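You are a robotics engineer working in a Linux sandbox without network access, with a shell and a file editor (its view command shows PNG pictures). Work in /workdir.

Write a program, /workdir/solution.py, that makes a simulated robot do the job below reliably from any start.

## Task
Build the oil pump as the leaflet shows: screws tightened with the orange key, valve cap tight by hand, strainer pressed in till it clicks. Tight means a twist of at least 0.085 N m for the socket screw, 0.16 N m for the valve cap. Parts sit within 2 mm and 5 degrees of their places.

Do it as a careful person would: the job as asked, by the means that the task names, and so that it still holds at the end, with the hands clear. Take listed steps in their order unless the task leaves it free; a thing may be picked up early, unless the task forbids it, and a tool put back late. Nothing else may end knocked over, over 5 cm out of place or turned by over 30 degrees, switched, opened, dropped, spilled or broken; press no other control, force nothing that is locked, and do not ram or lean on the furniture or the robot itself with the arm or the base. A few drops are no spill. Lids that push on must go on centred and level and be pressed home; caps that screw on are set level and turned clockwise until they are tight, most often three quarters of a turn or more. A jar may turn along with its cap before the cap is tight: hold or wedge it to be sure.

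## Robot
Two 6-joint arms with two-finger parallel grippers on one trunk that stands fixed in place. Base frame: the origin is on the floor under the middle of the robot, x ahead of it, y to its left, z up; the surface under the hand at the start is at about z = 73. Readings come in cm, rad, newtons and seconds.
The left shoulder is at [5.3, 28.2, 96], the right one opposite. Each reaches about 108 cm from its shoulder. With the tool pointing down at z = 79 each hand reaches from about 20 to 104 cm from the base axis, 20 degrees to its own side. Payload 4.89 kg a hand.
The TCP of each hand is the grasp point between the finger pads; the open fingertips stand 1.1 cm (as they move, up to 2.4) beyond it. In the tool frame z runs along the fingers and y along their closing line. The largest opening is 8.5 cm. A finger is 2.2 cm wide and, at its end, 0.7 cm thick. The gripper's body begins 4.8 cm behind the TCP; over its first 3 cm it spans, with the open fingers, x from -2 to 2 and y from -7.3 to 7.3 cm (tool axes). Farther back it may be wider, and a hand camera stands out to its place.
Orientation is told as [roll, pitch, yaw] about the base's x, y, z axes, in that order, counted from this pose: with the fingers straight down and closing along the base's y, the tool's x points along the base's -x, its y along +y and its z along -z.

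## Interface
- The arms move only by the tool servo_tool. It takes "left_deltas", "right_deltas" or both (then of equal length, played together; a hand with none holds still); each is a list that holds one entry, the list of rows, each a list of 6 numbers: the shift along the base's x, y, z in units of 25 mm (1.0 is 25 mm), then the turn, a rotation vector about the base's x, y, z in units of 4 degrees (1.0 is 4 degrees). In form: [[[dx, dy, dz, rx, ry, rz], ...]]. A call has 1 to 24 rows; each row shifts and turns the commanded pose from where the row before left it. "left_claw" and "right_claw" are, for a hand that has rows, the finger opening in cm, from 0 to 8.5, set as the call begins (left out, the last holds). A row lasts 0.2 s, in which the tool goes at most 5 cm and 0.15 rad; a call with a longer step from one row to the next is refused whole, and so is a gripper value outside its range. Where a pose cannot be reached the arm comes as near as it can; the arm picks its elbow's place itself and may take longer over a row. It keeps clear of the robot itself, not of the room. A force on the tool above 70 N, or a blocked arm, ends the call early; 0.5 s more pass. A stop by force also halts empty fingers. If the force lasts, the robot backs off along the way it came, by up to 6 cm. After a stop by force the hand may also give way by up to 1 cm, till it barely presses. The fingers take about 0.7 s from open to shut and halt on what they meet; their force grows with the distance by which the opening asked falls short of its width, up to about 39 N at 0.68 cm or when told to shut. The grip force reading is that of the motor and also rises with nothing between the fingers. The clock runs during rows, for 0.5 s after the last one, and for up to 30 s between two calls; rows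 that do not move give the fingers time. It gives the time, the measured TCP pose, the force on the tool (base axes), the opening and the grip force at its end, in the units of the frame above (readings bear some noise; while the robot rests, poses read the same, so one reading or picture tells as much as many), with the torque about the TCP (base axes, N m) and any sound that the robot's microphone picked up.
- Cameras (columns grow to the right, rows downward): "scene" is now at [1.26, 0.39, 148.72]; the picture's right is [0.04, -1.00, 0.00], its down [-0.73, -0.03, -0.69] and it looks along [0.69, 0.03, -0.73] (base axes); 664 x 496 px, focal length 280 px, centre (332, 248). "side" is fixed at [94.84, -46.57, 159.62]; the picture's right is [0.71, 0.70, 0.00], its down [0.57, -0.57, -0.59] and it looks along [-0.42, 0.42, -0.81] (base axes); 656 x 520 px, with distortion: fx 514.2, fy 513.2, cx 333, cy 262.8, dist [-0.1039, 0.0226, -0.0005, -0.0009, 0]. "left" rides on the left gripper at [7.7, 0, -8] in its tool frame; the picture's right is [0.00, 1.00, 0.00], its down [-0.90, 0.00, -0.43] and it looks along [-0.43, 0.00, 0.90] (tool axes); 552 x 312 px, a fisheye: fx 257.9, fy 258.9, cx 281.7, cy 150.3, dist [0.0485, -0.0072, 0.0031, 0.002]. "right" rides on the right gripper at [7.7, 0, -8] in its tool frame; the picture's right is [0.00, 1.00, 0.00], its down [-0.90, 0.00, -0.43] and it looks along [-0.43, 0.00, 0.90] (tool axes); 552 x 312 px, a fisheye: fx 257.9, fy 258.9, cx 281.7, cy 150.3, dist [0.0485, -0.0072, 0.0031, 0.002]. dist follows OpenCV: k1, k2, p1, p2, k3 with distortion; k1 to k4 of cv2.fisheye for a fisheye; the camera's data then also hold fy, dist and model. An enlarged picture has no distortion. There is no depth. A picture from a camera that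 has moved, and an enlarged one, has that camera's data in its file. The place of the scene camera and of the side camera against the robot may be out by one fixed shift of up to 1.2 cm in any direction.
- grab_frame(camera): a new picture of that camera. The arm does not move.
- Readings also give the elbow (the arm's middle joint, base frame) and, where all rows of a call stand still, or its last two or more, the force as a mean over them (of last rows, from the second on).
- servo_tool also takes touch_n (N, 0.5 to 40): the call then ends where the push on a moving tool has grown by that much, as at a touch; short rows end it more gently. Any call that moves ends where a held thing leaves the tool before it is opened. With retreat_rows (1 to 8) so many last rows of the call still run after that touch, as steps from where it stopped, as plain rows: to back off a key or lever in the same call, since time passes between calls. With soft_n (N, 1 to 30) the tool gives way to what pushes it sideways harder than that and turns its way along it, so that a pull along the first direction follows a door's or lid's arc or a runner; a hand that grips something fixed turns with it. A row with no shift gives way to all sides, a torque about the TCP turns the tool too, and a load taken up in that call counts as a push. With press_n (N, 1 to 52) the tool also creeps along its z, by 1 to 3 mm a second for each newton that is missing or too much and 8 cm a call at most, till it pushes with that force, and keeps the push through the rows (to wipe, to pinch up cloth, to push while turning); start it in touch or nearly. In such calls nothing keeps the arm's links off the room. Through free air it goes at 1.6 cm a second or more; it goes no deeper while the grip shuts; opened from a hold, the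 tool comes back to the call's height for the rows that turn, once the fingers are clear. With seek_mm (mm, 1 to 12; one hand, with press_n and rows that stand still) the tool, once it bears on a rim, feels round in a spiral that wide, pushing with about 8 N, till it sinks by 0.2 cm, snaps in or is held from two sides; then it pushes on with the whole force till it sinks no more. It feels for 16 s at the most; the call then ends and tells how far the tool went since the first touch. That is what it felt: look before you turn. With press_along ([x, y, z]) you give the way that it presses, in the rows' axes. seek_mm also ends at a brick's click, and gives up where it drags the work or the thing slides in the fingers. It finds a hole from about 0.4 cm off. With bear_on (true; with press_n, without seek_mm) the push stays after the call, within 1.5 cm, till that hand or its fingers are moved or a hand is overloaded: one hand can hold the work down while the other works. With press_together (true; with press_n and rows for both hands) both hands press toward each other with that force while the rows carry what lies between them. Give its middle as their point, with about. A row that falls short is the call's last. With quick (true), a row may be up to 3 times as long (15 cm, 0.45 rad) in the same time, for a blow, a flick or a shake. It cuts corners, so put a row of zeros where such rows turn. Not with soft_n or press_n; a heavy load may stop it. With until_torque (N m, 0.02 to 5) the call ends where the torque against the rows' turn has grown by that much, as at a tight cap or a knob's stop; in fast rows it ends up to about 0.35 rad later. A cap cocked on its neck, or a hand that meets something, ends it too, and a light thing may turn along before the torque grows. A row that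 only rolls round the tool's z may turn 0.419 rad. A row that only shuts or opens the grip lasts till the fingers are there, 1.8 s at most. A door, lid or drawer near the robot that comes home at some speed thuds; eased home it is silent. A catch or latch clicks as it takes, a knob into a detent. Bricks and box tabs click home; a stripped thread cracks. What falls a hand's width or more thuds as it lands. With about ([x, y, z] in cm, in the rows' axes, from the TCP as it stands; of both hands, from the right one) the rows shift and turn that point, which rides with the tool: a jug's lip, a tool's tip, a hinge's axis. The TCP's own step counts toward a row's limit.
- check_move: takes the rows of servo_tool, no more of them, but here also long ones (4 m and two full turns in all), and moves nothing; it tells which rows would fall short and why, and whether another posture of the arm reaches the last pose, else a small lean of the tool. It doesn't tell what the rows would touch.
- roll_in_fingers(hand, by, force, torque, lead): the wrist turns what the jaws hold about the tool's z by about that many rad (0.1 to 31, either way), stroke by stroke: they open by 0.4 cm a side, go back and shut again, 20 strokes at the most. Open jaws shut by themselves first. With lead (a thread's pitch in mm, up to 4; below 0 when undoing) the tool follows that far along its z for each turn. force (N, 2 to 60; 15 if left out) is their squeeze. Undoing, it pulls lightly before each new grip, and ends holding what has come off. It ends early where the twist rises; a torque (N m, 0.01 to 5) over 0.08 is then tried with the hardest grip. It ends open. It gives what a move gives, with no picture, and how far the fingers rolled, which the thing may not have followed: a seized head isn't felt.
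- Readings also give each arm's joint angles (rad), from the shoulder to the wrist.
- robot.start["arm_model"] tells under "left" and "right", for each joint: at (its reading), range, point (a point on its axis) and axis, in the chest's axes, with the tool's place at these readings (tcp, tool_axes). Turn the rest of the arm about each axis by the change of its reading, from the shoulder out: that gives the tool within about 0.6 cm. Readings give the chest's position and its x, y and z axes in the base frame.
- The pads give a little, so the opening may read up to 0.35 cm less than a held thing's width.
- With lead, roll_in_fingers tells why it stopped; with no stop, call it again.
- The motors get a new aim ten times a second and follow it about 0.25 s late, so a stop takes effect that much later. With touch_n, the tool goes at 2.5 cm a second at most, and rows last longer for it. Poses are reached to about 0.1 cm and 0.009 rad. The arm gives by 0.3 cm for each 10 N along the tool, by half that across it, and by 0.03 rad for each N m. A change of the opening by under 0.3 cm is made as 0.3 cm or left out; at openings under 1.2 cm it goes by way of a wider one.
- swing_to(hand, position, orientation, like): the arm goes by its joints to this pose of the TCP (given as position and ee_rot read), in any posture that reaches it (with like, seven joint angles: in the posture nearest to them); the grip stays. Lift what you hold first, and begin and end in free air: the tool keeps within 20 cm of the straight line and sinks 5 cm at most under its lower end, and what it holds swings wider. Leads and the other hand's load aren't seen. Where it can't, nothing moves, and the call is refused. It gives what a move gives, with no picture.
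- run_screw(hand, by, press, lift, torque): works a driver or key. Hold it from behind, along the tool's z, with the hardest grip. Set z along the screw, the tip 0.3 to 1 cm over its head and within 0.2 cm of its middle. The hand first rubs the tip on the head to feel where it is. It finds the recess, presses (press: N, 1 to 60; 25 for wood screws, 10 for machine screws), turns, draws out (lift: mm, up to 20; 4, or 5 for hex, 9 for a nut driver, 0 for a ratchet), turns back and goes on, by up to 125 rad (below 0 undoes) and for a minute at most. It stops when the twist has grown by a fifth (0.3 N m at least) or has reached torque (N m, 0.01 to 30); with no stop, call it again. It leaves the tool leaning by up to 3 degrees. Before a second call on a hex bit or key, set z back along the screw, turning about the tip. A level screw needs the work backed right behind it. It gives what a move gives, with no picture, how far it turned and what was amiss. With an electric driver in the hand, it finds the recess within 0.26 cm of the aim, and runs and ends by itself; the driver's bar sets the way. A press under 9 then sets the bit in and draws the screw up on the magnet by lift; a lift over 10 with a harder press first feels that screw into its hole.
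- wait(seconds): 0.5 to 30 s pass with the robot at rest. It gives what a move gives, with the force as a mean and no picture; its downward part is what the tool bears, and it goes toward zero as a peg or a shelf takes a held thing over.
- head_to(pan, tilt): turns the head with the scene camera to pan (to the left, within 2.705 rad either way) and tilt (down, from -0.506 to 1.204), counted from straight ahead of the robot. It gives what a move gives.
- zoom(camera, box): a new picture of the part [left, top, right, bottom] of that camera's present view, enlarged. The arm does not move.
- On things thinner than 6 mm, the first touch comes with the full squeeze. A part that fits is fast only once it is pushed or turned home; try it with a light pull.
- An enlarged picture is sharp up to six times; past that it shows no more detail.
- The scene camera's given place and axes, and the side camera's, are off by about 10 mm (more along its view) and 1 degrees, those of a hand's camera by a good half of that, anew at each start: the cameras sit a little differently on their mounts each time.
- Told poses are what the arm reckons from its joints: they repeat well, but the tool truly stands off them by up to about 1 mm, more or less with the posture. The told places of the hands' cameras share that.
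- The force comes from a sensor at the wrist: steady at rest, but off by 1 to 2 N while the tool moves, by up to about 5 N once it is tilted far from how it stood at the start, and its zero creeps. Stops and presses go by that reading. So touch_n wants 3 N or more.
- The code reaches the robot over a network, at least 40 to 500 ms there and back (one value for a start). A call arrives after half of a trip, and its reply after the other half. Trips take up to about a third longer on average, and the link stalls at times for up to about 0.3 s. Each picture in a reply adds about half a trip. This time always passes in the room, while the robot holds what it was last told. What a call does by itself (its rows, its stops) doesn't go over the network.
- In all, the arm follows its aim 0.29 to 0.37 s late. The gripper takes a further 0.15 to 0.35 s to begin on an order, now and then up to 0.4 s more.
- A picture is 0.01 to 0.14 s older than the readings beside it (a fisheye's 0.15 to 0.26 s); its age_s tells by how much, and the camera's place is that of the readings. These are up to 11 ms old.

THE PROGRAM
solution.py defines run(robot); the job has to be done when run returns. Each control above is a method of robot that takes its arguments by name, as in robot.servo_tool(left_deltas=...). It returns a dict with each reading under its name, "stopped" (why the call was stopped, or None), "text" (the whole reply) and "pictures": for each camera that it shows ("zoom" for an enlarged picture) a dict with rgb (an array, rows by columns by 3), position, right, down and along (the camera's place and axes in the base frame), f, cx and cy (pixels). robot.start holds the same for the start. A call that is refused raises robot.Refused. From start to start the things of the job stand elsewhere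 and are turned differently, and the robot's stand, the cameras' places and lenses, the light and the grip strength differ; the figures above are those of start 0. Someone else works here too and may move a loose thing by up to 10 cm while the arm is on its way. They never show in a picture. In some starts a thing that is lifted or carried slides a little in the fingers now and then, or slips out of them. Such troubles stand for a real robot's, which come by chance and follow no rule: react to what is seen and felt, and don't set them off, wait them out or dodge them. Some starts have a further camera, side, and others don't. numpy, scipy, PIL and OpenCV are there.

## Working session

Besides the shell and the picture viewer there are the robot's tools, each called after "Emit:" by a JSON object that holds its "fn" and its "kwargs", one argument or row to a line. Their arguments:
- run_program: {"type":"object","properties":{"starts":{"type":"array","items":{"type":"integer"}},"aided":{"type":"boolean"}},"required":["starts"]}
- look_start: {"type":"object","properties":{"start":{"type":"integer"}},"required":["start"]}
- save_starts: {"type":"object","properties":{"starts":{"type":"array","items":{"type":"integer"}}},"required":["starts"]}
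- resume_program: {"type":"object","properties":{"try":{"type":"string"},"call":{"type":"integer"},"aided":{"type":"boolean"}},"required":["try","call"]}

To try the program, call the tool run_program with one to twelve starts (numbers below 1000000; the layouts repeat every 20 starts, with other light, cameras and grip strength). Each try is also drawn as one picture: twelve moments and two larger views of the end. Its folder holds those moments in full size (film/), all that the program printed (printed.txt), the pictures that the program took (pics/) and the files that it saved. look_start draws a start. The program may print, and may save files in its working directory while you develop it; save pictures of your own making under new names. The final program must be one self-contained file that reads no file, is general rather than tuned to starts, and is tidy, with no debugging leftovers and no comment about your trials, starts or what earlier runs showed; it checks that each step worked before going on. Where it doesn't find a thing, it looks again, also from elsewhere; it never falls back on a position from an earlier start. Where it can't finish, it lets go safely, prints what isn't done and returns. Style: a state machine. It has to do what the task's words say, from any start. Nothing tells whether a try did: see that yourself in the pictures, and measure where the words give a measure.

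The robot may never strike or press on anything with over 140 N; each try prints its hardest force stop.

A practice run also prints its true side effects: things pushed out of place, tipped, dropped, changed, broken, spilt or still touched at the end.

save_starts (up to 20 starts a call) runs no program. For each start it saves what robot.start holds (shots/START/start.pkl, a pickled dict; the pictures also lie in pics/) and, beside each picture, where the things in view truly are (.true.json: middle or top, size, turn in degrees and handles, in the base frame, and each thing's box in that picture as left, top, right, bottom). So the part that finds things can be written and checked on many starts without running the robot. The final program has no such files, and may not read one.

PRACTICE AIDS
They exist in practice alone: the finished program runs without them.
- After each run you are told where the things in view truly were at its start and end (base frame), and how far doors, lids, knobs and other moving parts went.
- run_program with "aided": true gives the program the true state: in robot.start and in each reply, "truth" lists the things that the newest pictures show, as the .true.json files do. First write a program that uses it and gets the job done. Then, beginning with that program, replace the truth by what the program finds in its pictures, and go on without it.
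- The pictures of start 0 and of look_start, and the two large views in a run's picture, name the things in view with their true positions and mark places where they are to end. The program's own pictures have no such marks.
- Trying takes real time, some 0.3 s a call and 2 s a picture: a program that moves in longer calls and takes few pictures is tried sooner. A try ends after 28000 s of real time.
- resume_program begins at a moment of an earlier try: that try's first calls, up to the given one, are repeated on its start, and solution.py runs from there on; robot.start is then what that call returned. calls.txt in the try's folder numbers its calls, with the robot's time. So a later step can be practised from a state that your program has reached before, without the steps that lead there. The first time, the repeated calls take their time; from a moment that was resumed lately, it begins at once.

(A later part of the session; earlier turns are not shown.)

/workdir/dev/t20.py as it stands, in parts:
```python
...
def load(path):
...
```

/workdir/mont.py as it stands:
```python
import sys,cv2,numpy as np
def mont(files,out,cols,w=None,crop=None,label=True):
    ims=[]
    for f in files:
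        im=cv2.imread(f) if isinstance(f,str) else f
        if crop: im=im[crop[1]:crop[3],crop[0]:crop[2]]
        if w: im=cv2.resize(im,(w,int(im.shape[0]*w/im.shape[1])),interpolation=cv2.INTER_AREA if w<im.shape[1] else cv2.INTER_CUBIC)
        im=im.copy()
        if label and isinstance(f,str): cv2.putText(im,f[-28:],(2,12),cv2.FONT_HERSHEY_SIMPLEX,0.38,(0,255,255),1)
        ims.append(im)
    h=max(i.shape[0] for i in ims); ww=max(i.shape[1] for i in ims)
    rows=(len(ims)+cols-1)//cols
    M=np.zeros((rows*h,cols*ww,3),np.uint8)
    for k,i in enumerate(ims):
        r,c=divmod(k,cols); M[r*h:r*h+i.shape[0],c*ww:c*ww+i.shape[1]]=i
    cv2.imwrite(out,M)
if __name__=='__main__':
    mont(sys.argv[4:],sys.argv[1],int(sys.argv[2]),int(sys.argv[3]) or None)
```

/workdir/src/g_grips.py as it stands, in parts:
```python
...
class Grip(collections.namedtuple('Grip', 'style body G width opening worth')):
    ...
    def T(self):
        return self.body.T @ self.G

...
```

```bash
cd /workdir && cat src/j_fitter.py src/k_job.py
```

```text
# ------------------------------------------------------------- fitting parts

SCREW_TORQUE = 0.16
CAP_TORQUE = 0.24
CAP_PITCH_MM = 1.5


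class Way(enum.Enum):
    SLIDE = 'slides home'
    MESH = 'slides home once its teeth mesh'
    DRIVE = 'tightens a screw'
    SCREW_ON = 'is screwed on by hand'
    CLICK = 'is pressed till it clicks'


class Step(collections.namedtuple('Step', 'title kind way base at mouth rest home push')):
    """One step of the leaflet.

    at is the place on the base. The heights over the table are those of the part's lower end: where it
    first meets the base, where it rests when lowered, and where it ends. push is the force that seats it.
    """

    @property
    def turns_freely(self):
        return self.kind.shape.round or self.way is Way.DRIVE


STOW_KEY = Step('key back in its post', KINDS['key'], Way.SLIDE, 'post', (0, 0), 4.9, BOARD_TOP, BOARD_TOP, 0)
STEPS = (
    Step('long gear', KINDS['long gear'], Way.MESH, 'pump', GEAR_SEATS[0], FACE, 2.0, 2.0, 6),
    Step('short gear', KINDS['short gear'], Way.MESH, 'pump', GEAR_SEATS[1], FACE, 2.0, 2.0, 6),
    *(Step(f'pin {n}', KINDS['pin'], Way.SLIDE, 'pump', at, FACE, 3.6, 3.6, 12) for n, at in enumerate(PIN_HOLES, 1)),
    Step('cover', KINDS['cover'], Way.SLIDE, 'pump', (0, 0), 8.4, FACE, FACE, 12),
    *(Step(f'screw {n}', KINDS['screw'], Way.SLIDE, 'pump', at, 5.4, 4.55, 4.55, 0) for n, at in enumerate(SCREW_HOLES, 1)),
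    *(Step(f'screw {n} tight', KINDS['key'], Way.DRIVE, 'pump', at, 6.5, 5.65, 5.65, 10) for n, at in enumerate(SCREW_HOLES, 1)),
    STOW_KEY,
    Step('plunger', KINDS['plunger'], Way.SLIDE, 'pump', VALVE, 6.0, 2.8, 2.8, 0),
    Step('spring', KINDS['spring'], Way.SLIDE, 'pump', VALVE, 7.2, 4.2, 4.2, 0),
    Step('valve cap', KINDS['cap'], Way.SCREW_ON, 'pump', VALVE, 7.4, 5.8, 5.25, 8),
    Step('strainer', KINDS['strainer'], Way.CLICK, 'pump', INLET, 5.6, 5.45, 4.4, 0))


class Fitter:
    """Brings a held part to its place, fits it there and checks it."""

    def __init__(self, bench):
        self.bench, self.link = bench, bench.link
        self.turned = collections.Counter()

    def place(self, step, height, yaw=0.0):
        """The step's part, upright over its place."""
        return Body(step.kind.shape, self.bench.things[step.base].T @ pose(rot(yaw * Z), (*step.at, height)))

    def offset(self, step, part):
        """Where a part's lower end is, counted from the table under its place."""
        return apply(inv(self.place(step, 0).T), part.T[:3, 3])

    def entered(self, step, part):
        x, y, z = self.offset(step, part)
        return step.way is not Way.DRIVE and np.hypot(x, y) < 0.3 and z < step.mouth - 0.4 and part.axis[2] > 0.99

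    def fitted_parts(self):
        return [self.bench.things[name] for name in self.bench.fitted]

    def look_at_base(self, arm, step, blockers):
        """Corrects where the pump or the post stands; returns how well it was seen."""
        base = self.bench.things[step.base]
        view = arm.close_view(base.middle, 9 if step.base == 'pump' else 4)
        seen, agree = fit(base, [view], 0.3, blockers + self.fitted_parts(), give=(0.3, 0.3, 0.01, 1e-4, 1e-4, 0.02))
        if agree > 0.45:
            self.bench.place(step.base, seen)
        return agree

    def look_at_load(self, arm, step):
        """Corrects how the load sits by the hand's own camera; returns by how far, or infinity if it is not there."""
        part, shape = arm.held, arm.load.shape
        view = arm.close_view(part.middle, shape.reach + 1.5)
        turn = 0.05 / shape.reach
        seen, agree = fit(part, [view], 0.3, give=(0.2, 0.05, 0.08, 0.3 * turn, turn, 0.01), axes=arm.pose[:3, :3],
                          about=(step.kind.top[1] + 0.4) * Z)
        if agree < 0.25:
            return np.inf
        arm.load = seen.at(inv(arm.pose) @ seen.T)
        return float(np.linalg.norm((seen.T - part.T)[:3, 3]))

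    def offer(self, arm, step, tolerance):
        """Holds the load just over its place; tells whether it sat in the fingers as it was taken to."""
        bench = self.bench

        def tool(height, yaw):
            return self.place(step, height, yaw).T @ inv(arm.load.T)

        def worth(yaw):
            T = tool(step.rest, yaw)
            return min(bench.room(arm, T, arm.opening + 1, loaded=False, alone=True), 1) - 0.15 * abs(arm.spin(T))

        yaw = max(spread(0, 2 * np.pi, 0.18) if step.turns_freely else [0], key=worth)
        if worth(yaw) == -np.inf and step.kind.twin is not None:
            yaw = np.pi
        bench.rest(bench.other(arm))
        bench.travel(arm, tool(max(step.mouth + 1.5, CRUISE - TABLE_TOP + 0.5), yaw))
        for height in (step.mouth + 0.7, step.mouth + 0.5):
            if self.look_at_base(arm, step, [arm.held]) <= 0.45 and step.base == 'pump':
                raise PumpMoved('the pump is not where it was')
            if self.look_at_load(arm, step) > tolerance:
                return False
            if bench.creep(arm, tool(height, yaw), 5) > 0.3:
                raise Setback('the part met something over its place')
        return True

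    def push(self, arm, force, rows=3):
        self.link.play({arm: []}, rest=rows, press_n=force)

    def seek(self, arm):
        self.link.play({arm: []}, rest=3, press_n=8, seek_mm=3)

    def twist(self, arm, by):
        self.link.play({arm: arm.between(arm.pose, arm.pose @ pose(rot(by * Z)), turn=0.04)}, rest=2, press_n=4)

    def hop(self, arm, by):
        self.bench.creep(arm, moved(arm.pose, 0.35 * Z), 10)
        self.bench.creep(arm, arm.pose @ pose(rot(by * Z)), 10)

    def lower(self, arm, step):
        """Lowers the load till it rests in its place, feeling for the way in where it catches."""
        remedies = [self.seek, self.seek]
        if step.way is Way.MESH:
            twists = [functools.partial(self.twist, by=by) for by in (0.33, -0.66)]
            remedies = [*twists, self.seek, *[functools.partial(self.hop, by=0.13)] * 5]
        for remedy in [*remedies, None]:
            above = self.offset(step, arm.held)[2] - step.rest
            self.bench.creep(arm, moved(arm.pose, -max(above + 0.25, 0.1) * Z), 4, 0.2)
            if self.offset(step, arm.held)[2] < step.rest + 0.35:
                break
            if remedy is None:
                raise Setback('the part does not go in')
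            remedy(arm)
        if step.push:
            self.push(arm, step.push)

    def drive(self, arm, step):
        """Turns a screw for a while and draws the key out; tells whether the screw is tight."""
        reply = self.link.call('run_screw', hand=arm.side, by=45, press=step.push, lift=5, torque=SCREW_TORQUE)
        self.turned[step] += reply.get('turned', 0)
        stopped, depth = reply['stopped'] or '', self.offset(step, arm.held)[2]
        if self.bench.creep(arm, arm.pose @ shift(z=-1.6), 10, 0.3) > 0.5:
            raise Setback('the key sticks in the screw')
        if ('twist' in stopped or 'torque' in stopped) and (self.turned[step] > 24 or depth < step.home + 0.2):
            return True
        if stopped or reply.get('turned', 0) < 2:
            raise Setback(f'the screw did not turn on: {stopped}')
        return False

    def screw_on(self, arm, step):
        """Turns the cap till it is tight; one that binds early is undone again."""
        def roll(by):
            return self.link.call('roll_in_fingers', hand=arm.side, by=by, force=15, torque=CAP_TORQUE,
                                  lead=np.sign(by) * CAP_PITCH_MM)

        for _ in range(4):
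            reply = roll(16)
            self.turned[step] += reply.get('fingers rolled', 0)
            if reply['stopped']:
                break
        if 'twist' not in (reply['stopped'] or ''):
            raise Setback('the cap does not get tight')
        if self.turned[step] < 10:
            roll(-self.turned.pop(step) - 4)
            raise Setback('the cap binds on its thread')

    def press_in(self, arm, clicks):
        """Pushes ever harder till one more click is heard than so many; tells whether it was."""
        for force in (12, 19, 25):
            if self.link.clicks == clicks:
                self.push(arm, force, 5)
        return self.link.clicks > clicks

    def press_on(self, arm, step, clicks):
        """Pushes on the part's top with shut fingers."""
        top = apply(self.place(step, step.rest).T, step.kind.shape.high[2] * Z)
        T = pose(arm.pose[:3, :3], top + fingertip(0) * Z)
        self.bench.creep(arm, moved(T, 1.5 * Z), 5)
        arm.grip(0)
        self.bench.creep(arm, moved(T, -1.5 * Z), 4, 0.2)
        for force in (25, 33, 42):
            if self.link.clicks == clicks:
                self.push(arm, force, 5)
        self.bench.creep(arm, moved(T, 4 * Z), 40)
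        arm.grip(FULL_OPEN)
        return self.link.clicks > clicks

    def inspect(self, step, views):
        """The part as the pictures show it at or over its place; returns (evidence, body)."""
        guesses = [self.place(step, step.home + rise) for rise in (0, 0.5, 1.0, 1.6)]
        blockers = [self.bench.things[step.base], *self.fitted_parts()]
        return best_fit(guesses, views, 0.25, blockers, give=(0.05, 0.05, 0.3, 0.02, 0.02, 0.02))

    def at_home(self, step, part):
        x, y, z = self.offset(step, part)
        return np.hypot(x, y) < 0.25 and abs(z - step.home) < 0.3


# ------------------------------------------------------------- state machine

MOST_SETBACKS = 9
MOST_STATES = 90


class State(enum.Enum):
    CALIBRATE = enum.auto()
    SURVEY = enum.auto()
    BEGIN_STEP = enum.auto()
    FIND = enum.auto()
    PICK = enum.auto()
    LAY_DOWN = enum.auto()
    HAND_OVER = enum.auto()
    MEASURE = enum.auto()
    FIND_PUMP = enum.auto()
    OFFER = enum.auto()
    FIT = enum.auto()
    CHECK = enum.auto()
    RECOVER = enum.auto()
    PARK = enum.auto()
    DONE = enum.auto()


class Job:
    """The state machine: each state is a method of its name, which returns the next state."""

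    def __init__(self, robot):
        self.bench = Bench(robot)
        self.finder, self.hands, self.fitter = Finder(self.bench), Hands(self.bench), Fitter(self.bench)
        self.todo, self.undone = collections.deque(STEPS), []
        self.step = None
        self.setbacks, self.states = collections.Counter(), collections.Counter()
        self.whole_views = []
        self.sighting = None
        self.tried = []
        self.style = Style.TOP
        self.arm = self.bench.left
        self.measured = False
        self.felt_home = False
        self.regrips = 0
        self.post_seen = False

    def run(self):
        state = State.CALIBRATE
        while state is not State.DONE:
            self.states[self.step] += 1
            try:
                if self.states[self.step] > MOST_STATES and state is not State.PARK:
                    state = self.give_up('it makes no headway')
                else:
                    state = getattr(self, state.name.lower())()
            except Exception as trouble:  # whatever goes wrong, the hands have to end safely
                state = self.after(trouble)

    def after(self, trouble):
        """The state that follows a setback."""
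        print(f'{self.step.title if self.step else "looking round"}: {trouble}')
        self.setbacks[self.step] += 5 if isinstance(trouble, NotFound) else 1
        if self.setbacks[self.step] > MOST_SETBACKS:
            return self.give_up(trouble)
        if isinstance(trouble, PumpMoved):
            return State.FIND_PUMP
        return State.RECOVER if self.step else State.CALIBRATE

    def give_up(self, reason):
        """Drops the remaining steps, but for putting back the key if it is in hand."""
        print(f'Giving up: {reason}')
        self.undone += [step for step in self.todo if step not in self.undone]
        self.todo.clear()
        if self.arm.load and self.step.way is Way.DRIVE:
            self.undone = [step for step in self.undone if step is not STOW_KEY]
            self.todo.append(STOW_KEY)
            self.step = STOW_KEY
            return State.RECOVER
        return State.PARK

    def end_step(self):
        self.todo.popleft()
        self.tried.clear()
        return State.BEGIN_STEP

    # ---- states

    def calibrate(self):
        bench = self.bench
        bench.things.clear()
        views = bench.overview(back=3 * (self.setbacks[None] % 3))
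        bench.place('pump', bench.spot_pump(views))
        bench.chart(views)
        self.whole_views = [view.corrected(bench.calibrate(arm)) for arm, view in zip(bench.arms, views)]
        bench.chart(self.whole_views)
        return State.SURVEY

    def survey(self):
        bench, finder = self.bench, self.finder
        boards = {'cover board': ('cover', 'pin', 'screw'),
                  'gear board': ('long gear', 'short gear', 'plunger', 'spring', 'cap', 'strainer')}
        close = {}
        for arm, board in zip((bench.right, bench.left), boards):
            wide, close[board] = bench.survey(arm, bench.things[board].middle)
            self.whole_views += wide
        bench.chart(self.whole_views)
        self.whole_views = []
        for board in boards:
            bench.refine_board(board, close[board])
        finder.loose.clear()
        finder.note(KINDS['key'], self.fitter.place(STOW_KEY, STOW_KEY.home))
        for board, names in boards.items():
            finder.take_stock(close.pop(board), names)
        return State.BEGIN_STEP

    def begin_step(self):
        if not self.todo:
            return State.PARK
        self.step = self.todo[0]
        self.measured = False
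        if not self.arm.load:
            return State.FIND
        return State.MEASURE if self.step.way is Way.DRIVE else State.OFFER

    def find(self):
        self.sighting = None
        self.sighting = self.finder.find(self.step.kind)
        part = self.bench.things[self.sighting.name]
        if part.shape is KEY and not self.post_seen and part.axis[2] > 0.99:
            self.bench.place('post', Body(KEY_POST, pose(rot(heading(part.T) * Z), (*part.T[:2, 3], TABLE_TOP))))
            self.post_seen = True
        return State.PICK

    def choose_grip(self):
        """The arm and grip for the sighted part; after several misses it is first moved to a free place."""
        bench, step, (name, _, _, clutter) = self.bench, self.step, self.sighting
        styles = [Style.TOP, Style.FLANK, Style.ROUGH]
        if len(self.tried) % 4 == 3:
            styles = [Style.TOP, Style.ROUGH, Style.FLANK]
        for style in styles:
            fixed = style is Style.TOP and step.kind.shape is COVER
            destination = self.fitter.place(step, step.home).T if fixed else None
            for arm in bench.arms_for(bench.things[name].middle):
                for grip in ranked_grips(bench, arm, name, step.kind, style, clutter, self.tried)[:120]:
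                    for option in sorted((grip, grip.flipped()), key=lambda option: abs(arm.spin(option.T))):
                        if feasible(bench, arm, name, option, destination):
                            return arm, option
        self.finder.postpone(name)
        raise Setback('there is no room to grip the part')

    def pick(self):
        name, _, views, _ = self.sighting
        self.arm, grip = self.choose_grip()
        self.tried.append(grip.T)
        self.hands.take(self.arm, grip, views, self.finder.blockers(grip.body.middle, [name]), wary=len(self.tried) < 4)
        self.finder.forget(name)
        self.sighting, self.style, self.measured = None, grip.style, False
        if grip.style is Style.TOP and self.fitter.entered(self.step, self.arm.held):
            return State.FIT
        self.hands.lift(self.arm)
        if grip.style is Style.TOP:
            return State.MEASURE if self.step.way is Way.DRIVE else State.OFFER
        return State.HAND_OVER if grip.style is Style.FLANK else State.LAY_DOWN

    def lay_down(self):
        self.finder.note(self.step.kind, self.hands.lay_down(self.arm))
        for name in self.finder.known(self.step.kind)[:-1]:
            self.finder.postpone(name)
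        return State.FIND

    def hand_over(self):
        giver, taker = self.arm, self.bench.other(self.arm)
        try:
            self.hands.hand_over(giver, self.step.kind)
        finally:
            if taker.load:
                self.arm, self.style = taker, Style.TOP
        return State.MEASURE if self.step.way is Way.DRIVE else State.OFFER

    def measure(self):
        self.hands.measure(self.arm)
        self.measured = True
        load = self.arm.load
        tilt = angle(load.axis, -Z)
        if self.step.way is Way.DRIVE and (tilt > 0.035 or np.hypot(*load.T[:2, 3]) > 0.3) and self.regrips < 6:
            self.regrips += 1
            self.todo.appendleft(STOW_KEY)
            self.step = STOW_KEY
        return State.LAY_DOWN if tilt > 0.45 else State.OFFER

    def find_pump(self):
        self.bench.find_pump(self.bench.other(self.arm))
        return State.OFFER if self.arm.load else State.FIND

    def offer(self):
        measured, self.measured = self.measured, False
        if self.fitter.offer(self.arm, self.step, np.inf if measured else 0.16):
            return State.FIT
        return State.MEASURE

    def fit(self):
        arm, step, fitter = self.arm, self.step, self.fitter
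        if step.way is Way.DRIVE:
            return self.end_step() if fitter.drive(arm, step) else State.OFFER
        clicks = self.bench.link.clicks
        fitter.lower(arm, step)
        if step.way is Way.SCREW_ON:
            fitter.screw_on(arm, step)
        clicked = step.way is not Way.CLICK or fitter.press_in(arm, clicks)
        self.hands.let_go(arm)
        self.felt_home = clicked or fitter.press_on(arm, step, clicks)
        if not self.felt_home:
            self.finder.note(step.kind, fitter.place(step, step.home + 0.3))
            raise Setback('no click was heard')
        return State.CHECK

    def check(self):
        """Looks whether the part is home: with one picture, and in doubt from three sides."""
        arm, step, fitter = self.arm, self.step, self.fitter
        felt_home, self.felt_home = self.felt_home, False
        home = fitter.place(step, step.home)
        evidence, part = 0.0, None
        if felt_home:
            fitter.look_at_base(arm, step, [home])
            top = apply(home.T, 0.8 * home.shape.high[2] * Z)
            evidence, part = fitter.inspect(step, [arm.close_view(top, home.shape.reach + 1.5)])
        if evidence < 0.4 or not fitter.at_home(step, part):
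            evidence, part = fitter.inspect(step, self.bench.close_looks(arm, home, home.shape.reach + 3))
        seen = evidence > (0.2 if felt_home else 0.55)
        if seen and fitter.at_home(step, part) and (felt_home or step.way in (Way.SLIDE, Way.MESH)):
            if step is STOW_KEY:
                self.finder.note(step.kind, home)
            else:
                self.bench.fitted[step.title] = home.at(inv(self.bench.things['pump'].T) @ home.T)
                self.bench.place('pump', self.bench.things['pump'])
            return self.end_step()
        if seen:
            self.finder.note(step.kind, part)
        self.finder.last_places[step.kind] = home.middle
        raise Setback('the part is not at its place')

    def recover(self):
        """Frees the hands, finds out whether the part is still held, and goes on from there."""
        bench, arm, step = self.bench, self.arm, self.step
        bench.link.call('wait', seconds=1)
        left_at = None
        for hand in bench.arms:
            if hand.load and (hand is not arm or not hand.holds):
                left_at, hand.load = hand.held, None
                hand.grip(max(hand.opening, 1.5))
        for hand in (bench.other(arm), arm):
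            if bench.room(hand, hand.pose) < 1.5 and bench.creep(hand, hand.pose @ shift(z=-3), 12) > 2 and hand.load:
                left_at = self.hands.let_go(hand)
        if left_at:
            self.finder.last_places[step.kind] = left_at.middle
            over_place = np.hypot(*self.fitter.offset(step, left_at)[:2]) < 1.5
            return State.CHECK if over_place and step.way is not Way.DRIVE else State.FIND
        if not arm.load:
            return State.FIND
        again = self.setbacks[step] % 3 > 0
        if self.style is Style.TOP:
            return State.MEASURE if again or arm.load.shape is KEY else State.LAY_DOWN
        return State.HAND_OVER if self.style is Style.FLANK and again else State.LAY_DOWN

    def park(self):
        """Puts down what is still held, takes the hands clear and tells what is done."""
        bench = self.bench
        for arm in sorted(bench.arms, key=lambda arm: bool(arm.load), reverse=True):
                if bench.room(arm, arm.pose) < 1.5:
                    bench.creep(arm, arm.pose @ shift(z=-4), 12)
                if arm.load and arm.holds:
                    self.hands.lay_down(arm)
                if arm.load:
                    bench.creep(arm, moved(arm.pose, (TABLE_TOP - bench.lowest(arm, arm.pose)) * Z), 4)
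                    self.hands.let_go(arm, 8.0)
                bench.rest(arm)
        print('Not done: ' + ', '.join(step.title for step in self.undone) if self.undone else 'The pump is built.')
        return State.DONE


def run(robot):
    Job(robot).run()
```

```bash
cd /workdir; cat dev/core.py dev/tail_log.py dev/t2.py; ls runs shots dev; cat tab.py
```

```text
import glob,pickle,sys,json,time
sys.path.insert(0,'/workdir'); sys.path.insert(0,'/workdir/dev')
for _f in sorted(glob.glob('/workdir/src/*.py')): exec(compile(open(_f).read(),_f,'exec'))
from mont import mont
np.set_printoptions(precision=3,suppress=True,linewidth=170)
STARTS=[0,1,2,3,4,6,7,9,12,13,16,17]
def gam(im,g=0.7): return (255*(im/255.)**g).astype(np.uint8)
def shots(run):
    f=open(f'/workdir/runs/{run}/shots.pkl','rb'); out=[]
    while True:
        try: x=pickle.load(f)
        except Exception: return out
        out+=x if isinstance(x,list) else [x]
def view(s,err=None,white=None):
    rgb=cv2.imdecode(s['png'],1)[...,::-1].copy()
    err=s['mount_error'] if err is None else err
    return View(rgb,pose(frame(s['along'],s['right']),s['position'])@err,s['f'],(s['cx'],s['cy']),s.get('white',np.ones(3)) if white is None else white,s.get('dist'),Body(hand_shape(s['opening'],False),s['pose']))
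def draw(v,bodies,blockers=(),r=1.0,crop=None,size=None):
    im=gam(v.rgb[...,::-1]).copy()
    for b in bodies:
        p,t=v.outline(b,blockers)
        for u in v.project(apply(b.T,p)): cv2.circle(im,(int(u[0]*16),int(u[1]*16)),int(16*r),(255,0,255),-1,cv2.LINE_AA,4)
    if crop:
        b=bodies[0]; u=v.project(b.middle); h=crop*b.shape.reach*v.f/np.linalg.norm(b.middle-v.eye)
        n=size or 250; k=n/(2*h)
        im=cv2.warpAffine(im,np.array([[k,0,n/2-k*u[0]],[0,k,n/2-k*u[1]]]),(n,n),flags=cv2.INTER_AREA if k<1 else cv2.INTER_CUBIC)
    return im
def tpose(t):
    return pose(rot(np.radians(t['yaw'])*Z),np.array(t['centre'])-[0,0,t['size'][2]/2])


# ---- development only
import resource as _rs, pickle as _pk, time as _time, sys as _sys, traceback as _tb
np.set_printoptions(precision=2,suppress=True,linewidth=170)
_SHOTS=open('shots.pkl','wb'); _T0=_time.time(); _LIMIT=[2400]; _TAG=['']; _LOG=open('log.txt','w'); _N=[0]; _LINK=[None]
def log(*a):
    print('[%d %.0f]'%(_N[0],_LINK[0].readings['clock'] if _LINK[0] else 0),*[('%.2f'%x if isinstance(x,float) else x) for x in a],file=_LOG,flush=True)
_pic=Arm.picture
def _picture(self,reply,name):
    p=reply['pictures'][name]
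    d={k:v for k,v in p.items() if k!='rgb'}
    d.update(png=cv2.imencode('.jpg',p['rgb'][...,::-1],[cv2.IMWRITE_JPEG_QUALITY,97,cv2.IMWRITE_JPEG_SAMPLING_FACTOR,cv2.IMWRITE_JPEG_SAMPLING_FACTOR_444])[1],tag=_TAG[0],side=self.side,pose=self.pose,opening=self.opening,call=_N[0],white=self.white,
             truth=reply.get('truth'),mount_error=self.mount_error.copy(),clock=self.link.readings['clock'],load=self.load and self.load.T,
             readings={k:v for k,v in self.link.readings.items() if k.startswith(('left_','right_'))})
    _pk.dump(d,_SHOTS); _SHOTS.flush()
    return _pic(self,reply,name)
Arm.picture=_picture
class _Guard(BaseException): pass
_call=Link.call
_CALLS=open('replies.txt','w')
def _c(self,control,**a):
    _LINK[0]=self
    if _time.time()-_T0>_LIMIT[0] or _rs.getrusage(0).ru_maxrss>600000: raise _Guard('guard')
    r=_call(self,control,**a); _N[0]+=1
    print('---',_N[0],_TAG[0],control,{k:(len(v[0]) if 'deltas' in k else v) for k,v in a.items()},'\n',r['text'],file=_CALLS,flush=True)
    return r
Link.call=_c
def _save(): log('peak MB',_rs.getrusage(0).ru_maxrss//1024,'cpu',_time.process_time(),'wall',_time.time()-_T0)
def slim(x):
    s=copy.copy(x.shape); s._edges,s._surface,s._looks=None,{},{}; return Body(s,x.T)
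def snap(b,name):
    import types; m=_sys.modules[__name__]=types.ModuleType(__name__); m.__dict__.update(globals())
    _pk.dump(dict(things={k:slim(v) for k,v in b.things.items()},table=b.table,leads=b.leads,arms=[(a.mount_error,a.white,a.load,a.told_mount) for a in b.arms],n=_N[0],readings={k:v for k,v in b.link.readings.items() if k!='pictures'},
       start={k:b.link.robot.start[k] for k in('arm_model','pictures')}),open(f'snap_{name}.pkl','wb')); log('snap',name)
class _Wrap:
    def __init__(s,r,st): s._r=r; s.start={**r.start,**st}
    def __getattr__(s,n): return getattr(s._r,n)
def restore(robot,path):
    class U(_pk.Unpickler):
        def find_class(s,m,n): return globals()[n] if m=='<run_path>' else super().find_class(m,n)
    d=U(open(path,'rb')).load(); b=Bench(_Wrap(robot,d['start'])); b.things,b.table,b.leads=d['things'],d['table'],d['leads']; _N[0]=d['n']
    for a,x in zip(b.arms,d['arms']): a.mount_error,a.white,a.load,a.told_mount=x
    _LINK[0]=b.link
    return b
def truth(b,name):
    r=b.link.readings.get('truth') or []
    return [t for t in r if name in t['name'] and 'board' not in t['name']]

_route=Bench.route
def _r(self,arm,start,goal,without=()):
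    p=_route(self,arm,start,goal,without)
    if p is None:
        def who(T):
            out={n:round(self.room(arm,T,without=[m for m in self.things if m!=n],alone=True),2) for n in self.things}
            return {n:v for n,v in out.items() if v<1.5}, round(self.room_between(arm,T,self.other(arm).pose),2), round(arm.spin(T),2)
        log('NO ROUTE',arm.side,start[:3,3],start[:3,2],who(start),goal[:3,3],goal[:3,2],who(goal))
    return p
Bench.route=_r
from core import *
cal=pickle.load(open('cal.pkl','rb'))
SH=dict(long=LONG_GEAR,short=SHORT_GEAR,plunger=PLUNGER,spring=SPRING,strainer=STRAINER,cover=COVER,pin=PIN,screw=SCREW,key=KEY); SH['valve cap']=CAP
def groups(st):
    S=shots(f'004_start{st}'); G={}
    for s in S:
        if 'thing' in s: G.setdefault((s['tag'],tuple(s['thing']['centre'])),[]).append(s)
    return [(k[0],v[0]['thing'],[view(s,cal[st,s['side']][0]) for s in v]) for k,v in G.items()]
def crop(v,c,r,n=250):
    u=v.project(np.array(c)); h=r*v.f/np.linalg.norm(c-v.eye); k=n/(2*h)
    return cv2.warpAffine(gam(v.rgb[...,::-1]),np.array([[k,0,n/2-k*u[0]],[0,k,n/2-k*u[1]]]),(n,n),flags=cv2.INTER_CUBIC)
if __name__=='__main__':
    want=[(13,'short'),(17,'short'),(1,'short'),(13,'long'),(17,'long'),(4,'plunger'),(4,'spring'),(1,'valve cap'),(3,'valve cap'),(6,'strainer'),(17,'strainer'),(0,'strainer')]
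    ims=[]
    for st,n in want:
        for tag,t,V in groups(st):
            if tag==n: ims+=[crop(v,np.array(t['centre']),max(t['size'])*.7,250) for v in V[:2]]
    mont(ims,'../v/a.png',6)
dev:
cal.pkl
col.pkl
core.py
e1.py
e2.py
e3.py
e3lib.py
e4.py
fitdim.py
he.json
ld.py
lib0.py
m1.py
m2.py
ortho.py
poses.pkl
t1.py
t10.py
t11.py
t12.py
t13.py
t2.py
t20.py
t21.py
t22.py
t3.py
t4.py
t5.py
t6.py
t7.py
t8.py
t9.py
t_cal.py
t_show.py
tail_log.py

runs:
002_start0
003_start0
003_start17
004_start0
004_start1
004_start12
004_start13
004_start16
004_start17
004_start2
004_start3
004_start4
004_start6
004_start7
004_start9
005_start2
006_start2
007_start2
008_start2
009_start2
010_start2
011_start2
012_start2

shots:
0
1
10
11
12
13
14
15
16
17
18
19
2
3
4
5
6
7
8
9
import json,glob,sys,pickle
for s in map(int,sys.argv[1:]):
    things={}
    for f in glob.glob(f'shots/{s}/pics/*.true.json'):
        for t in json.load(open(f))['things']:
            things[(t['name'],tuple(t['centre']))]=t
    st=pickle.load(open(f'shots/{s}/start.pkl','rb'))
    print('== start',s,st['left_position'],st['right_position'],st['chest position'],list(st['pictures']), st['head pan, tilt'])
    for k,t in sorted(things.items()):
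        print('  %-26s'%t['name'],t['centre'],t.get('size'),t.get('yaw'),t.get('tilt'),{a:b for a,b in t.items() if a not in('name','centre','size','yaw','tilt','box','foot_top_z')} or '')
```

```bash
cd /workdir/dev && cat t20.py t12.py | head -120; python3 - <<'E'
import pickle
p=pickle.load(open('poses.pkl','rb'))
print(type(p),len(p)); 
for k in list(p)[:16]: print(k, p[k] if not hasattr(p[k],'shape') else p[k][:3,2:].T.round(2).tolist())
c=pickle.load(open('cal.pkl','rb')); print(list(c)[:4], [type(x) for x in c[0,'left']])
E
cd ..; python3 tab.py 2; grep -n "^--- " runs/012_start2/replies.txt | head -5; grep -A12 "run_screw" runs/012_start2/replies.txt | head -60
```

```text
from core import *
def load(path):
    class U(pickle.Unpickler):
        def find_class(s,m,n): return globals()[n] if m=='<run_path>' else super().find_class(m,n)
    d=U(open(path,'rb')).load()
    class Rb: pass
    r=Rb(); r.start={**d['readings'],**d['start']}
    b=Bench(r); b.things,b.table,b.leads=d['things'],d['table'],d['leads']
    for a,x in zip(b.arms,d['arms']): a.mount_error,a.white,a.load,a.told_mount=x
    return b
if __name__=='__main__':
    b=load('/workdir/runs/010_start2/snap_screw_0.pkl')
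    for n,x in b.things.items(): print(n,x.T[:3,3],round(np.degrees(heading(x.T))))
    print(b.left.mount_error[:3,3],b.right.mount_error[:3,3])
from t11 import *
BL=dict(long=('grey',1.6),short=('grey',1.6),plunger=('steel',.6),spring=('red',.7),strainer=('grey',1.9),cover=('green',3.2),pin=('brass',.55),screw=('black',.55)); BL['valve cap']=('brass',1.5)
def raised(b): return Body(Shape(b.shape.solids[1:]),b.T)
ims=[]
for st in map(int,sys.argv[2:]):
    S,vw=setup(st); pump,bs,y0,y1,lf,wd,sp=bench(S,vw); pump=Body(PUMP,cal[st,'left'][1])
    truth=[(tag,Body(SH[tag],T)) for s,tag,t,T,a in P if s==st]
    t0=time.time(); line=''
    for side,kinds,b in(('left',('valve cap','strainer','short','long','spring','plunger'),bs[0][1]),('right',('cover','pin','screw'),bs[1][1])):
        V=[vw(s) for s in S if s['tag']=='survey' and s['side']==side and s.get('dist') is None]
        b=fit(b,V,1.,give=(1,1,.1,1e-4,1e-4,.1))[0]
        known=[raised(pump),lf,raised(b)]+[x for g,x in truth if g=='key']
        for k in kinds:
            tr=[x for g,x in truth if g==k]; res=[]
            for i,c in enumerate(blobs(V,*BL[k],73,known,6 if k in('screw','pin','plunger','spring') else 4)):
                e,r=recognise(SH[k],V,c,.4*SH[k].reach+.3,73)
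                if r:
                    x=min(tr,key=lambda x:np.linalg.norm(r.middle-x.middle)); d=np.linalg.norm(r.middle-x.middle)
                    res.append((e,d,i,np.degrees(angle(x.axis,r.axis)),r))
            good=[r for r in res if r[1]<1.2]; bad=[r for r in res if r[1]>=1.2]
            line+=' %s'%k[-5:]+''.join(' %.2f(#%d,%.1f,%.0f)'%(r[0],r[2],r[1],r[3]) for r in good)+(' MISS' if len(good)<len(tr) else '')+' x%.2f |'%max([r[0] for r in bad]+[0])
            show=[x for x in tr if not any(np.linalg.norm(r[4].middle-x.middle)<1.2 for r in good)]+[r[4] for r in bad if r[0]>min([g[0] for g in good]+[9])]
            for x in show:
                for v in [v for v in V if v.within(v.project(x.middle))][:2]:
                    im=draw(v,[x],r=.3,crop=2,size=150); cv2.putText(im,f'{st}{k}'+('MISS' if x in tr else ''),(0,10),0,.4,(0,255,255)); ims.append(im)
            known+=tr
    print(st,line,'%.0fs'%(time.time()-t0),flush=True)
mont(ims,f'../v/{sys.argv[1]}.png',10)
<class 'list'> 156
== start 2 [59.01, 30.8, 102.29] [54.61, -12.75, 105.41] [0.0, -0.01, 95.99] ['scene', 'right', 'left', 'side'] [-0.007, 0.86]
  locating pin               [59.8, -19.4, 75.1] [0.8, 0.8, 2.4] 145.0 0 
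  locating pin               [82.1, -9.6, 75.1] [0.8, 0.8, 2.4] 84.0 0 
  long-shafted pump gear     [63.2, 43.4, 76.2] [3.5, 3.4, 6.4] 108.0 0 
  oil pump                   [62.8, 4.4, 76.0] [18.0, 11.0, 6.0] 23.0 0 
  oil strainer               [70.7, 40.5, 75.9] [4.2, 4.2, 4.0] 16.0 0 
  pump cover                 [72.8, -11.1, 74.8] [9.2, 5.6, 1.3] 35.0 11 
  pump gear parts board      [70.5, 30.0, 74.0] [25.0, 24.0, 1.9] -87.0 0 
  red test lead              [70.3, 50.0, 73.3] None None None {'corners': [[59.1, 51.8, 73.2], [59.1, 48.3, 73.2], [83.4, 48.0, 73.7], [83.4, 52.0, 73.7]], 'top_z': 73.7}
  relief plunger             [76.0, 29.5, 76.1] [1.2, 1.2, 4.4] 28.0 0 
  relief spring              [79.6, 29.9, 75.5] [1.1, 1.1, 3.2] 165.0 0 
  short-shafted pump gear    [59.1, 31.1, 76.0] [3.5, 3.4, 4.2] -78.0 0 
  socket screw               [58.8, -34.3, 73.8] [1.0, 1.0, 1.9] 127.0 114 
  socket screw               [62.9, -29.7, 74.3] [1.0, 1.0, 1.9] 31.0 79 
  socket screw               [69.1, -22.7, 74.3] [1.0, 1.0, 1.9] -102.0 79 
  t-handled hex key          [75.2, -29.2, 79.0] [7.2, 1.6, 10.2] -89.0 0 
  valve cap                  [78.7, 35.0, 75.2] [3.0, 3.0, 2.6] 154.0 0 
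1:--- 269  servo_tool {'left_deltas': 13} 
23:--- 270 key 0 servo_tool {'right_deltas': 1, 'right_claw': 8.5} 
47:--- 271 key 0 servo_tool {'right_deltas': 11} 
69:--- 272 key 0 zoom {'camera': 'right', 'box': [177, 0, 381, 203]} 
71:--- 273 key 0 servo_tool {'right_deltas': 4} 
--- 291 key 0 run_screw {'hand': 'right', 'by': 60, 'press': 10, 'lift': 5, 'torque': 0.13} 
 clock: 558.7
left_position: [47.01, 12.01, 88.06]
left_ee_rot: [-0.417, -0.749, -0.156]
left_wrist_force: [1.0, -1.3, 2.4]
left_moment: [0.25, 0.23, 0.09]
left_width: 8.53
left_finger_force: 0.1
left_joint angles: [0.159, 0.358, 0.0, 2.58, 3.688, 1.157, 0.003]
left_elbow: [20.59, 39.01, 135.8]
right_position: [59.88, 1.2, 90.22]
right_ee_rot: [0.007, -0.002, -1.971]
right_wrist_force: [-0.2, -0.1, -1.4]
--
--- 297 key 0 run_screw {'hand': 'right', 'by': 60, 'press': 10, 'lift': 5, 'torque': 0.13} 
 clock: 622.2
left_position: [47.01, 12.01, 88.06]
left_ee_rot: [-0.417, -0.749, -0.156]
left_wrist_force: [1.5, -1.4, 1.6]
left_moment: [0.2, 0.24, 0.02]
left_width: 8.53
left_finger_force: 0.0
left_joint angles: [0.159, 0.358, 0.0, 2.58, 3.688, 1.157, 0.003]
left_elbow: [20.59, 39.01, 135.8]
right_position: [60.01, 1.21, 90.01]
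right_ee_rot: [-0.002, -0.01, -1.862]
right_wrist_force: [-0.5, 0.2, -2.2]
--
--- 303 key 0 run_screw {'hand': 'right', 'by': 60, 'press': 10, 'lift': 5, 'torque': 0.2} 
 clock: 671.0
left_position: [47.01, 12.02, 88.05]
left_ee_rot: [-0.417, -0.749, -0.156]
left_wrist_force: [1.2, -1.4, 2.1]
left_moment: [0.25, 0.25, 0.07]
left_width: 8.53
left_finger_force: 0.0
left_joint angles: [0.159, 0.358, 0.0, 2.58, 3.688, 1.157, 0.003]
left_elbow: [20.59, 39.01, 135.8]
right_position: [60.12, 1.26, 89.27]
right_ee_rot: [0.004, -0.004, 1.852]
right_wrist_force: [-0.9, -0.3, -0.7]Traceback (most recent call last):
  File "<stdin>", line 4, in <module>
TypeError: list indices must be integers or slices, not tuple
```

```bash
cd /workdir/dev && cat t11.py; python3 - <<'E'
import pickle
p=pickle.load(open('poses.pkl','rb'))
for r in p[:13]: print(r[0],r[1],r[2]['centre'],r[2].get('tilt'),r[3][:3,2:].T.round(2).tolist(),r[4])
c=pickle.load(open('cal.pkl','rb')); print(list(c)[:4], [type(x) for x in c[0,'left']])
E
cd ..; awk '/^--- (291|297|303) /{f=1} /^--- /{if($2!=291&&$2!=297&&$2!=303)f=0} f' runs/012_start2/replies.txt | grep -v -E "^(left|right)_|chest|head pan" ; awk '/^--- .*roll_in/{f=1;print;next} /^--- /{f=0} f' runs/012_start2/replies.txt | grep -v -E "^(left|right)_|chest|head pan"; grep -h -E "^(stopped|heard|felt|pressed|note)" runs/01[02]_start2/replies.txt | sed 's/[0-9.]\+/N/g' | sort | uniq -c
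```

```text
from t2 import *
P=pickle.load(open('poses.pkl','rb'))
BL=dict(long=('steel',1.5),short=('black',1.5),plunger=('steel',.5),spring=('red',.6),strainer=('black',1.8),cover=('green',2.8),pin=('brass',.45),screw=('black',.5)); BL['valve cap']=('brass',1.5)
def setup(st):
    S=shots(f'004_start{st}'); W={}
    for s in S[:2]: W[s['side']]=mat_colour(view(s,cal[st,s['side']][0]),73)
    return S,lambda s:view(s,cal[st,s['side']][0],W[s['side']])
def bench(S,vw):
    V=[vw(s) for s in S[:2]]; pl=Plan(V,74); wood=pl.share('wood'); Yp=pl.places[...,1]
    sp,pump=pl.slab(pl.share('blue'),PUMP,spread(0,np.pi,.06),73)
    bs=[pl.slab(wood*(sg*(Yp-pump.T[1,3])>0),sh,spread(-.3,.3,.03)-np.pi/2,73) for sg,sh in((1,GEAR_BOARD),(-1,COVER_BOARD))]
    pl=Plan(V,73); mat=pl.share('mat'); Xp=pl.places[:,0,0]; Yp=Yp[0]
    back=min(b.T[0,3] for _,b in bs)
    strip=mat[(Xp>back-30)&(Xp<back-16)].mean(0); ys=Yp[ndimage.minimum_filter1d(strip,5)>.5]
    paper=pl.share('paper')*(Xp>back+10)[:,None]*(np.abs(Yp-pump.T[1,3])<45)
    paper=ndimage.binary_opening(ndimage.binary_closing(paper>.5,np.ones((1,9))),np.ones((2,25)))
    foot=np.argmax(paper.sum(1)*.4>25); run=Yp[paper[foot:foot+4].any(0)]
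    return pump,bs,ys.min(),ys.max(),Body(LEAFLET,pose(rot(LEAFLET_LEAN*Y),(Xp[foot],(run.min()+run.max())/2,73))),np.ptp(run),sp
if __name__=='__main__':
  for st in map(int,sys.argv[1:]):
    S,vw=setup(st); t0=time.time(); pump,bs,y0,y1,lf,wd,sp=bench(S,vw)
    key=np.array([t for s in S if s['truth'] for t in s['truth'] if 'key' in t['name']][0]['centre']); o=key-[75,-29,79]
    T=cal[st,'left'][1]
    V=[vw(s) for s in S if s['tag'] in('survey','overview')]; l2,a=fit(lf,V,1.2,give=(2,2,.01,1e-4,.01,.02),about=np.zeros(3))
    print(st,'pump %.2f'%sp,(pump.T-T)[:2,3],'%.0f'%np.degrees(heading(inv(T)@pump.T)),[('%.2f'%s,(b.T[:2,3]-o[:2]).round(1).tolist()) for s,b in bs],'%.1f %.1f'%(y0-o[1],y1-o[1]),'leaflet',lf.T[:2,3]-o[:2],'%.0f'%wd,l2.T[:2,3]-o[:2],'%.2f %.1fs'%(a,time.time()-t0))
0 long [62.6, 21.2, 77.1] 0 [[0.01, -0.01, 1.0], [62.72, 21.21, 73.84]] 0.38443986786798173
0 short [68.4, 40.9, 74.6] 125 [[0.12, 0.8, -0.59], [68.32, 39.21, 75.85]] 0.44785104424799593
0 plunger [82.0, 23.8, 76.1] 0 [[-0.0, 0.0, 1.0], [82.08, 23.72, 73.87]] 0.44853284438446767
0 spring [80.1, 14.5, 75.5] 0 [[-0.02, -0.01, 1.0], [80.25, 14.45, 73.83]] 0.6491956400163394
0 valve cap [79.2, 18.9, 75.2] 0 [[-0.0, 0.02, 1.0], [79.3, 18.81, 73.96]] 0.36388401233413004
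0 strainer [77.1, 35.1, 75.9] 0 [[0.03, 0.0, 1.0], [77.11, 35.03, 74.0]] 0.3978750736960165
0 cover [76.4, -18.0, 75.3] 11 [[-0.01, 0.18, 0.98], [76.34, -18.24, 74.46]] 0.6088825373511955
0 pin [57.8, -22.1, 74.2] 0 [[-0.01, 0.0, 1.0], [57.7, -22.19, 72.91]] 0.5070166123932756
0 pin [84.5, -20.7, 74.2] 0 [[0.0, -0.01, 1.0], [84.44, -20.82, 72.87]] 0.5253878051284738
0 screw [57.4, -28.3, 73.4] 79 [[0.97, 0.12, 0.2], [56.35, -28.45, 73.12]] 0.42596955115312446
0 screw [67.5, -34.0, 74.3] 79 [[-0.95, 0.28, 0.14], [68.3, -34.35, 74.02]] 0.42140202363300183
0 screw [60.1, -38.4, 74.3] 79 [[0.98, 0.01, 0.19], [59.06, -38.48, 74.03]] 0.42042477589110316
0 key [75.0, -34.0, 79.0] 0 [[-0.01, -0.01, 1.0], [75.07, -34.0, 73.89]] 0.4040920030204414
[(0, 'left'), (0, 'right'), (1, 'left'), (1, 'right')] [<class 'numpy.ndarray'>, <class 'numpy.ndarray'>]
--- 291 key 0 run_screw {'hand': 'right', 'by': 60, 'press': 10, 'lift': 5, 'torque': 0.13} 
 clock: 558.7
turned: 10.681
--- 297 key 0 run_screw {'hand': 'right', 'by': 60, 'press': 10, 'lift': 5, 'torque': 0.13} 
 clock: 622.2
turned: 14.783
--- 303 key 0 run_screw {'hand': 'right', 'by': 60, 'press': 10, 'lift': 5, 'torque': 0.2} 
 clock: 671.0
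turned: 6.807
stopped: the twist has grown
--- 387 cap 0 roll_in_fingers {'hand': 'left', 'by': 14, 'force': 15, 'torque': 0.24, 'lead': 1.0} 
 clock: 862.4
fingers rolled: 13.998
strokes: 6
--- 389 cap 0 roll_in_fingers {'hand': 'left', 'by': 14, 'force': 15, 'torque': 0.24, 'lead': 1.0} 
 clock: 913.1
fingers rolled: 10.071
strokes: 6
stopped: the twist at the wrist rose to the torque asked for
--- 391 cap 0 roll_in_fingers {'hand': 'left', 'by': 14, 'force': 15, 'torque': 0.24, 'lead': 1.0} 
 clock: 926.4
fingers rolled: 0.017
strokes: 2
stopped: the twist at the wrist rose to the torque asked for
      1 heard: snap
      2 stopped in row N (left hand): it sank and bears again, or is held from two sides; the commanded pose is now the measured one
      6 stopped in row N (left hand): the force on the tool changed by as much as was asked; the commanded pose now lies on the row's line, as far along as the tool got
      2 stopped in row N (right hand): it sank and bears again, or is held from two sides; the commanded pose is now the measured one
      3 stopped in row N (right hand): the force on the tool changed by as much as was asked; the commanded pose now lies on the row's line, as far along as the tool got
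      2 stopped: the twist at the wrist rose to the torque asked for
      1 stopped: the twist has grown
```

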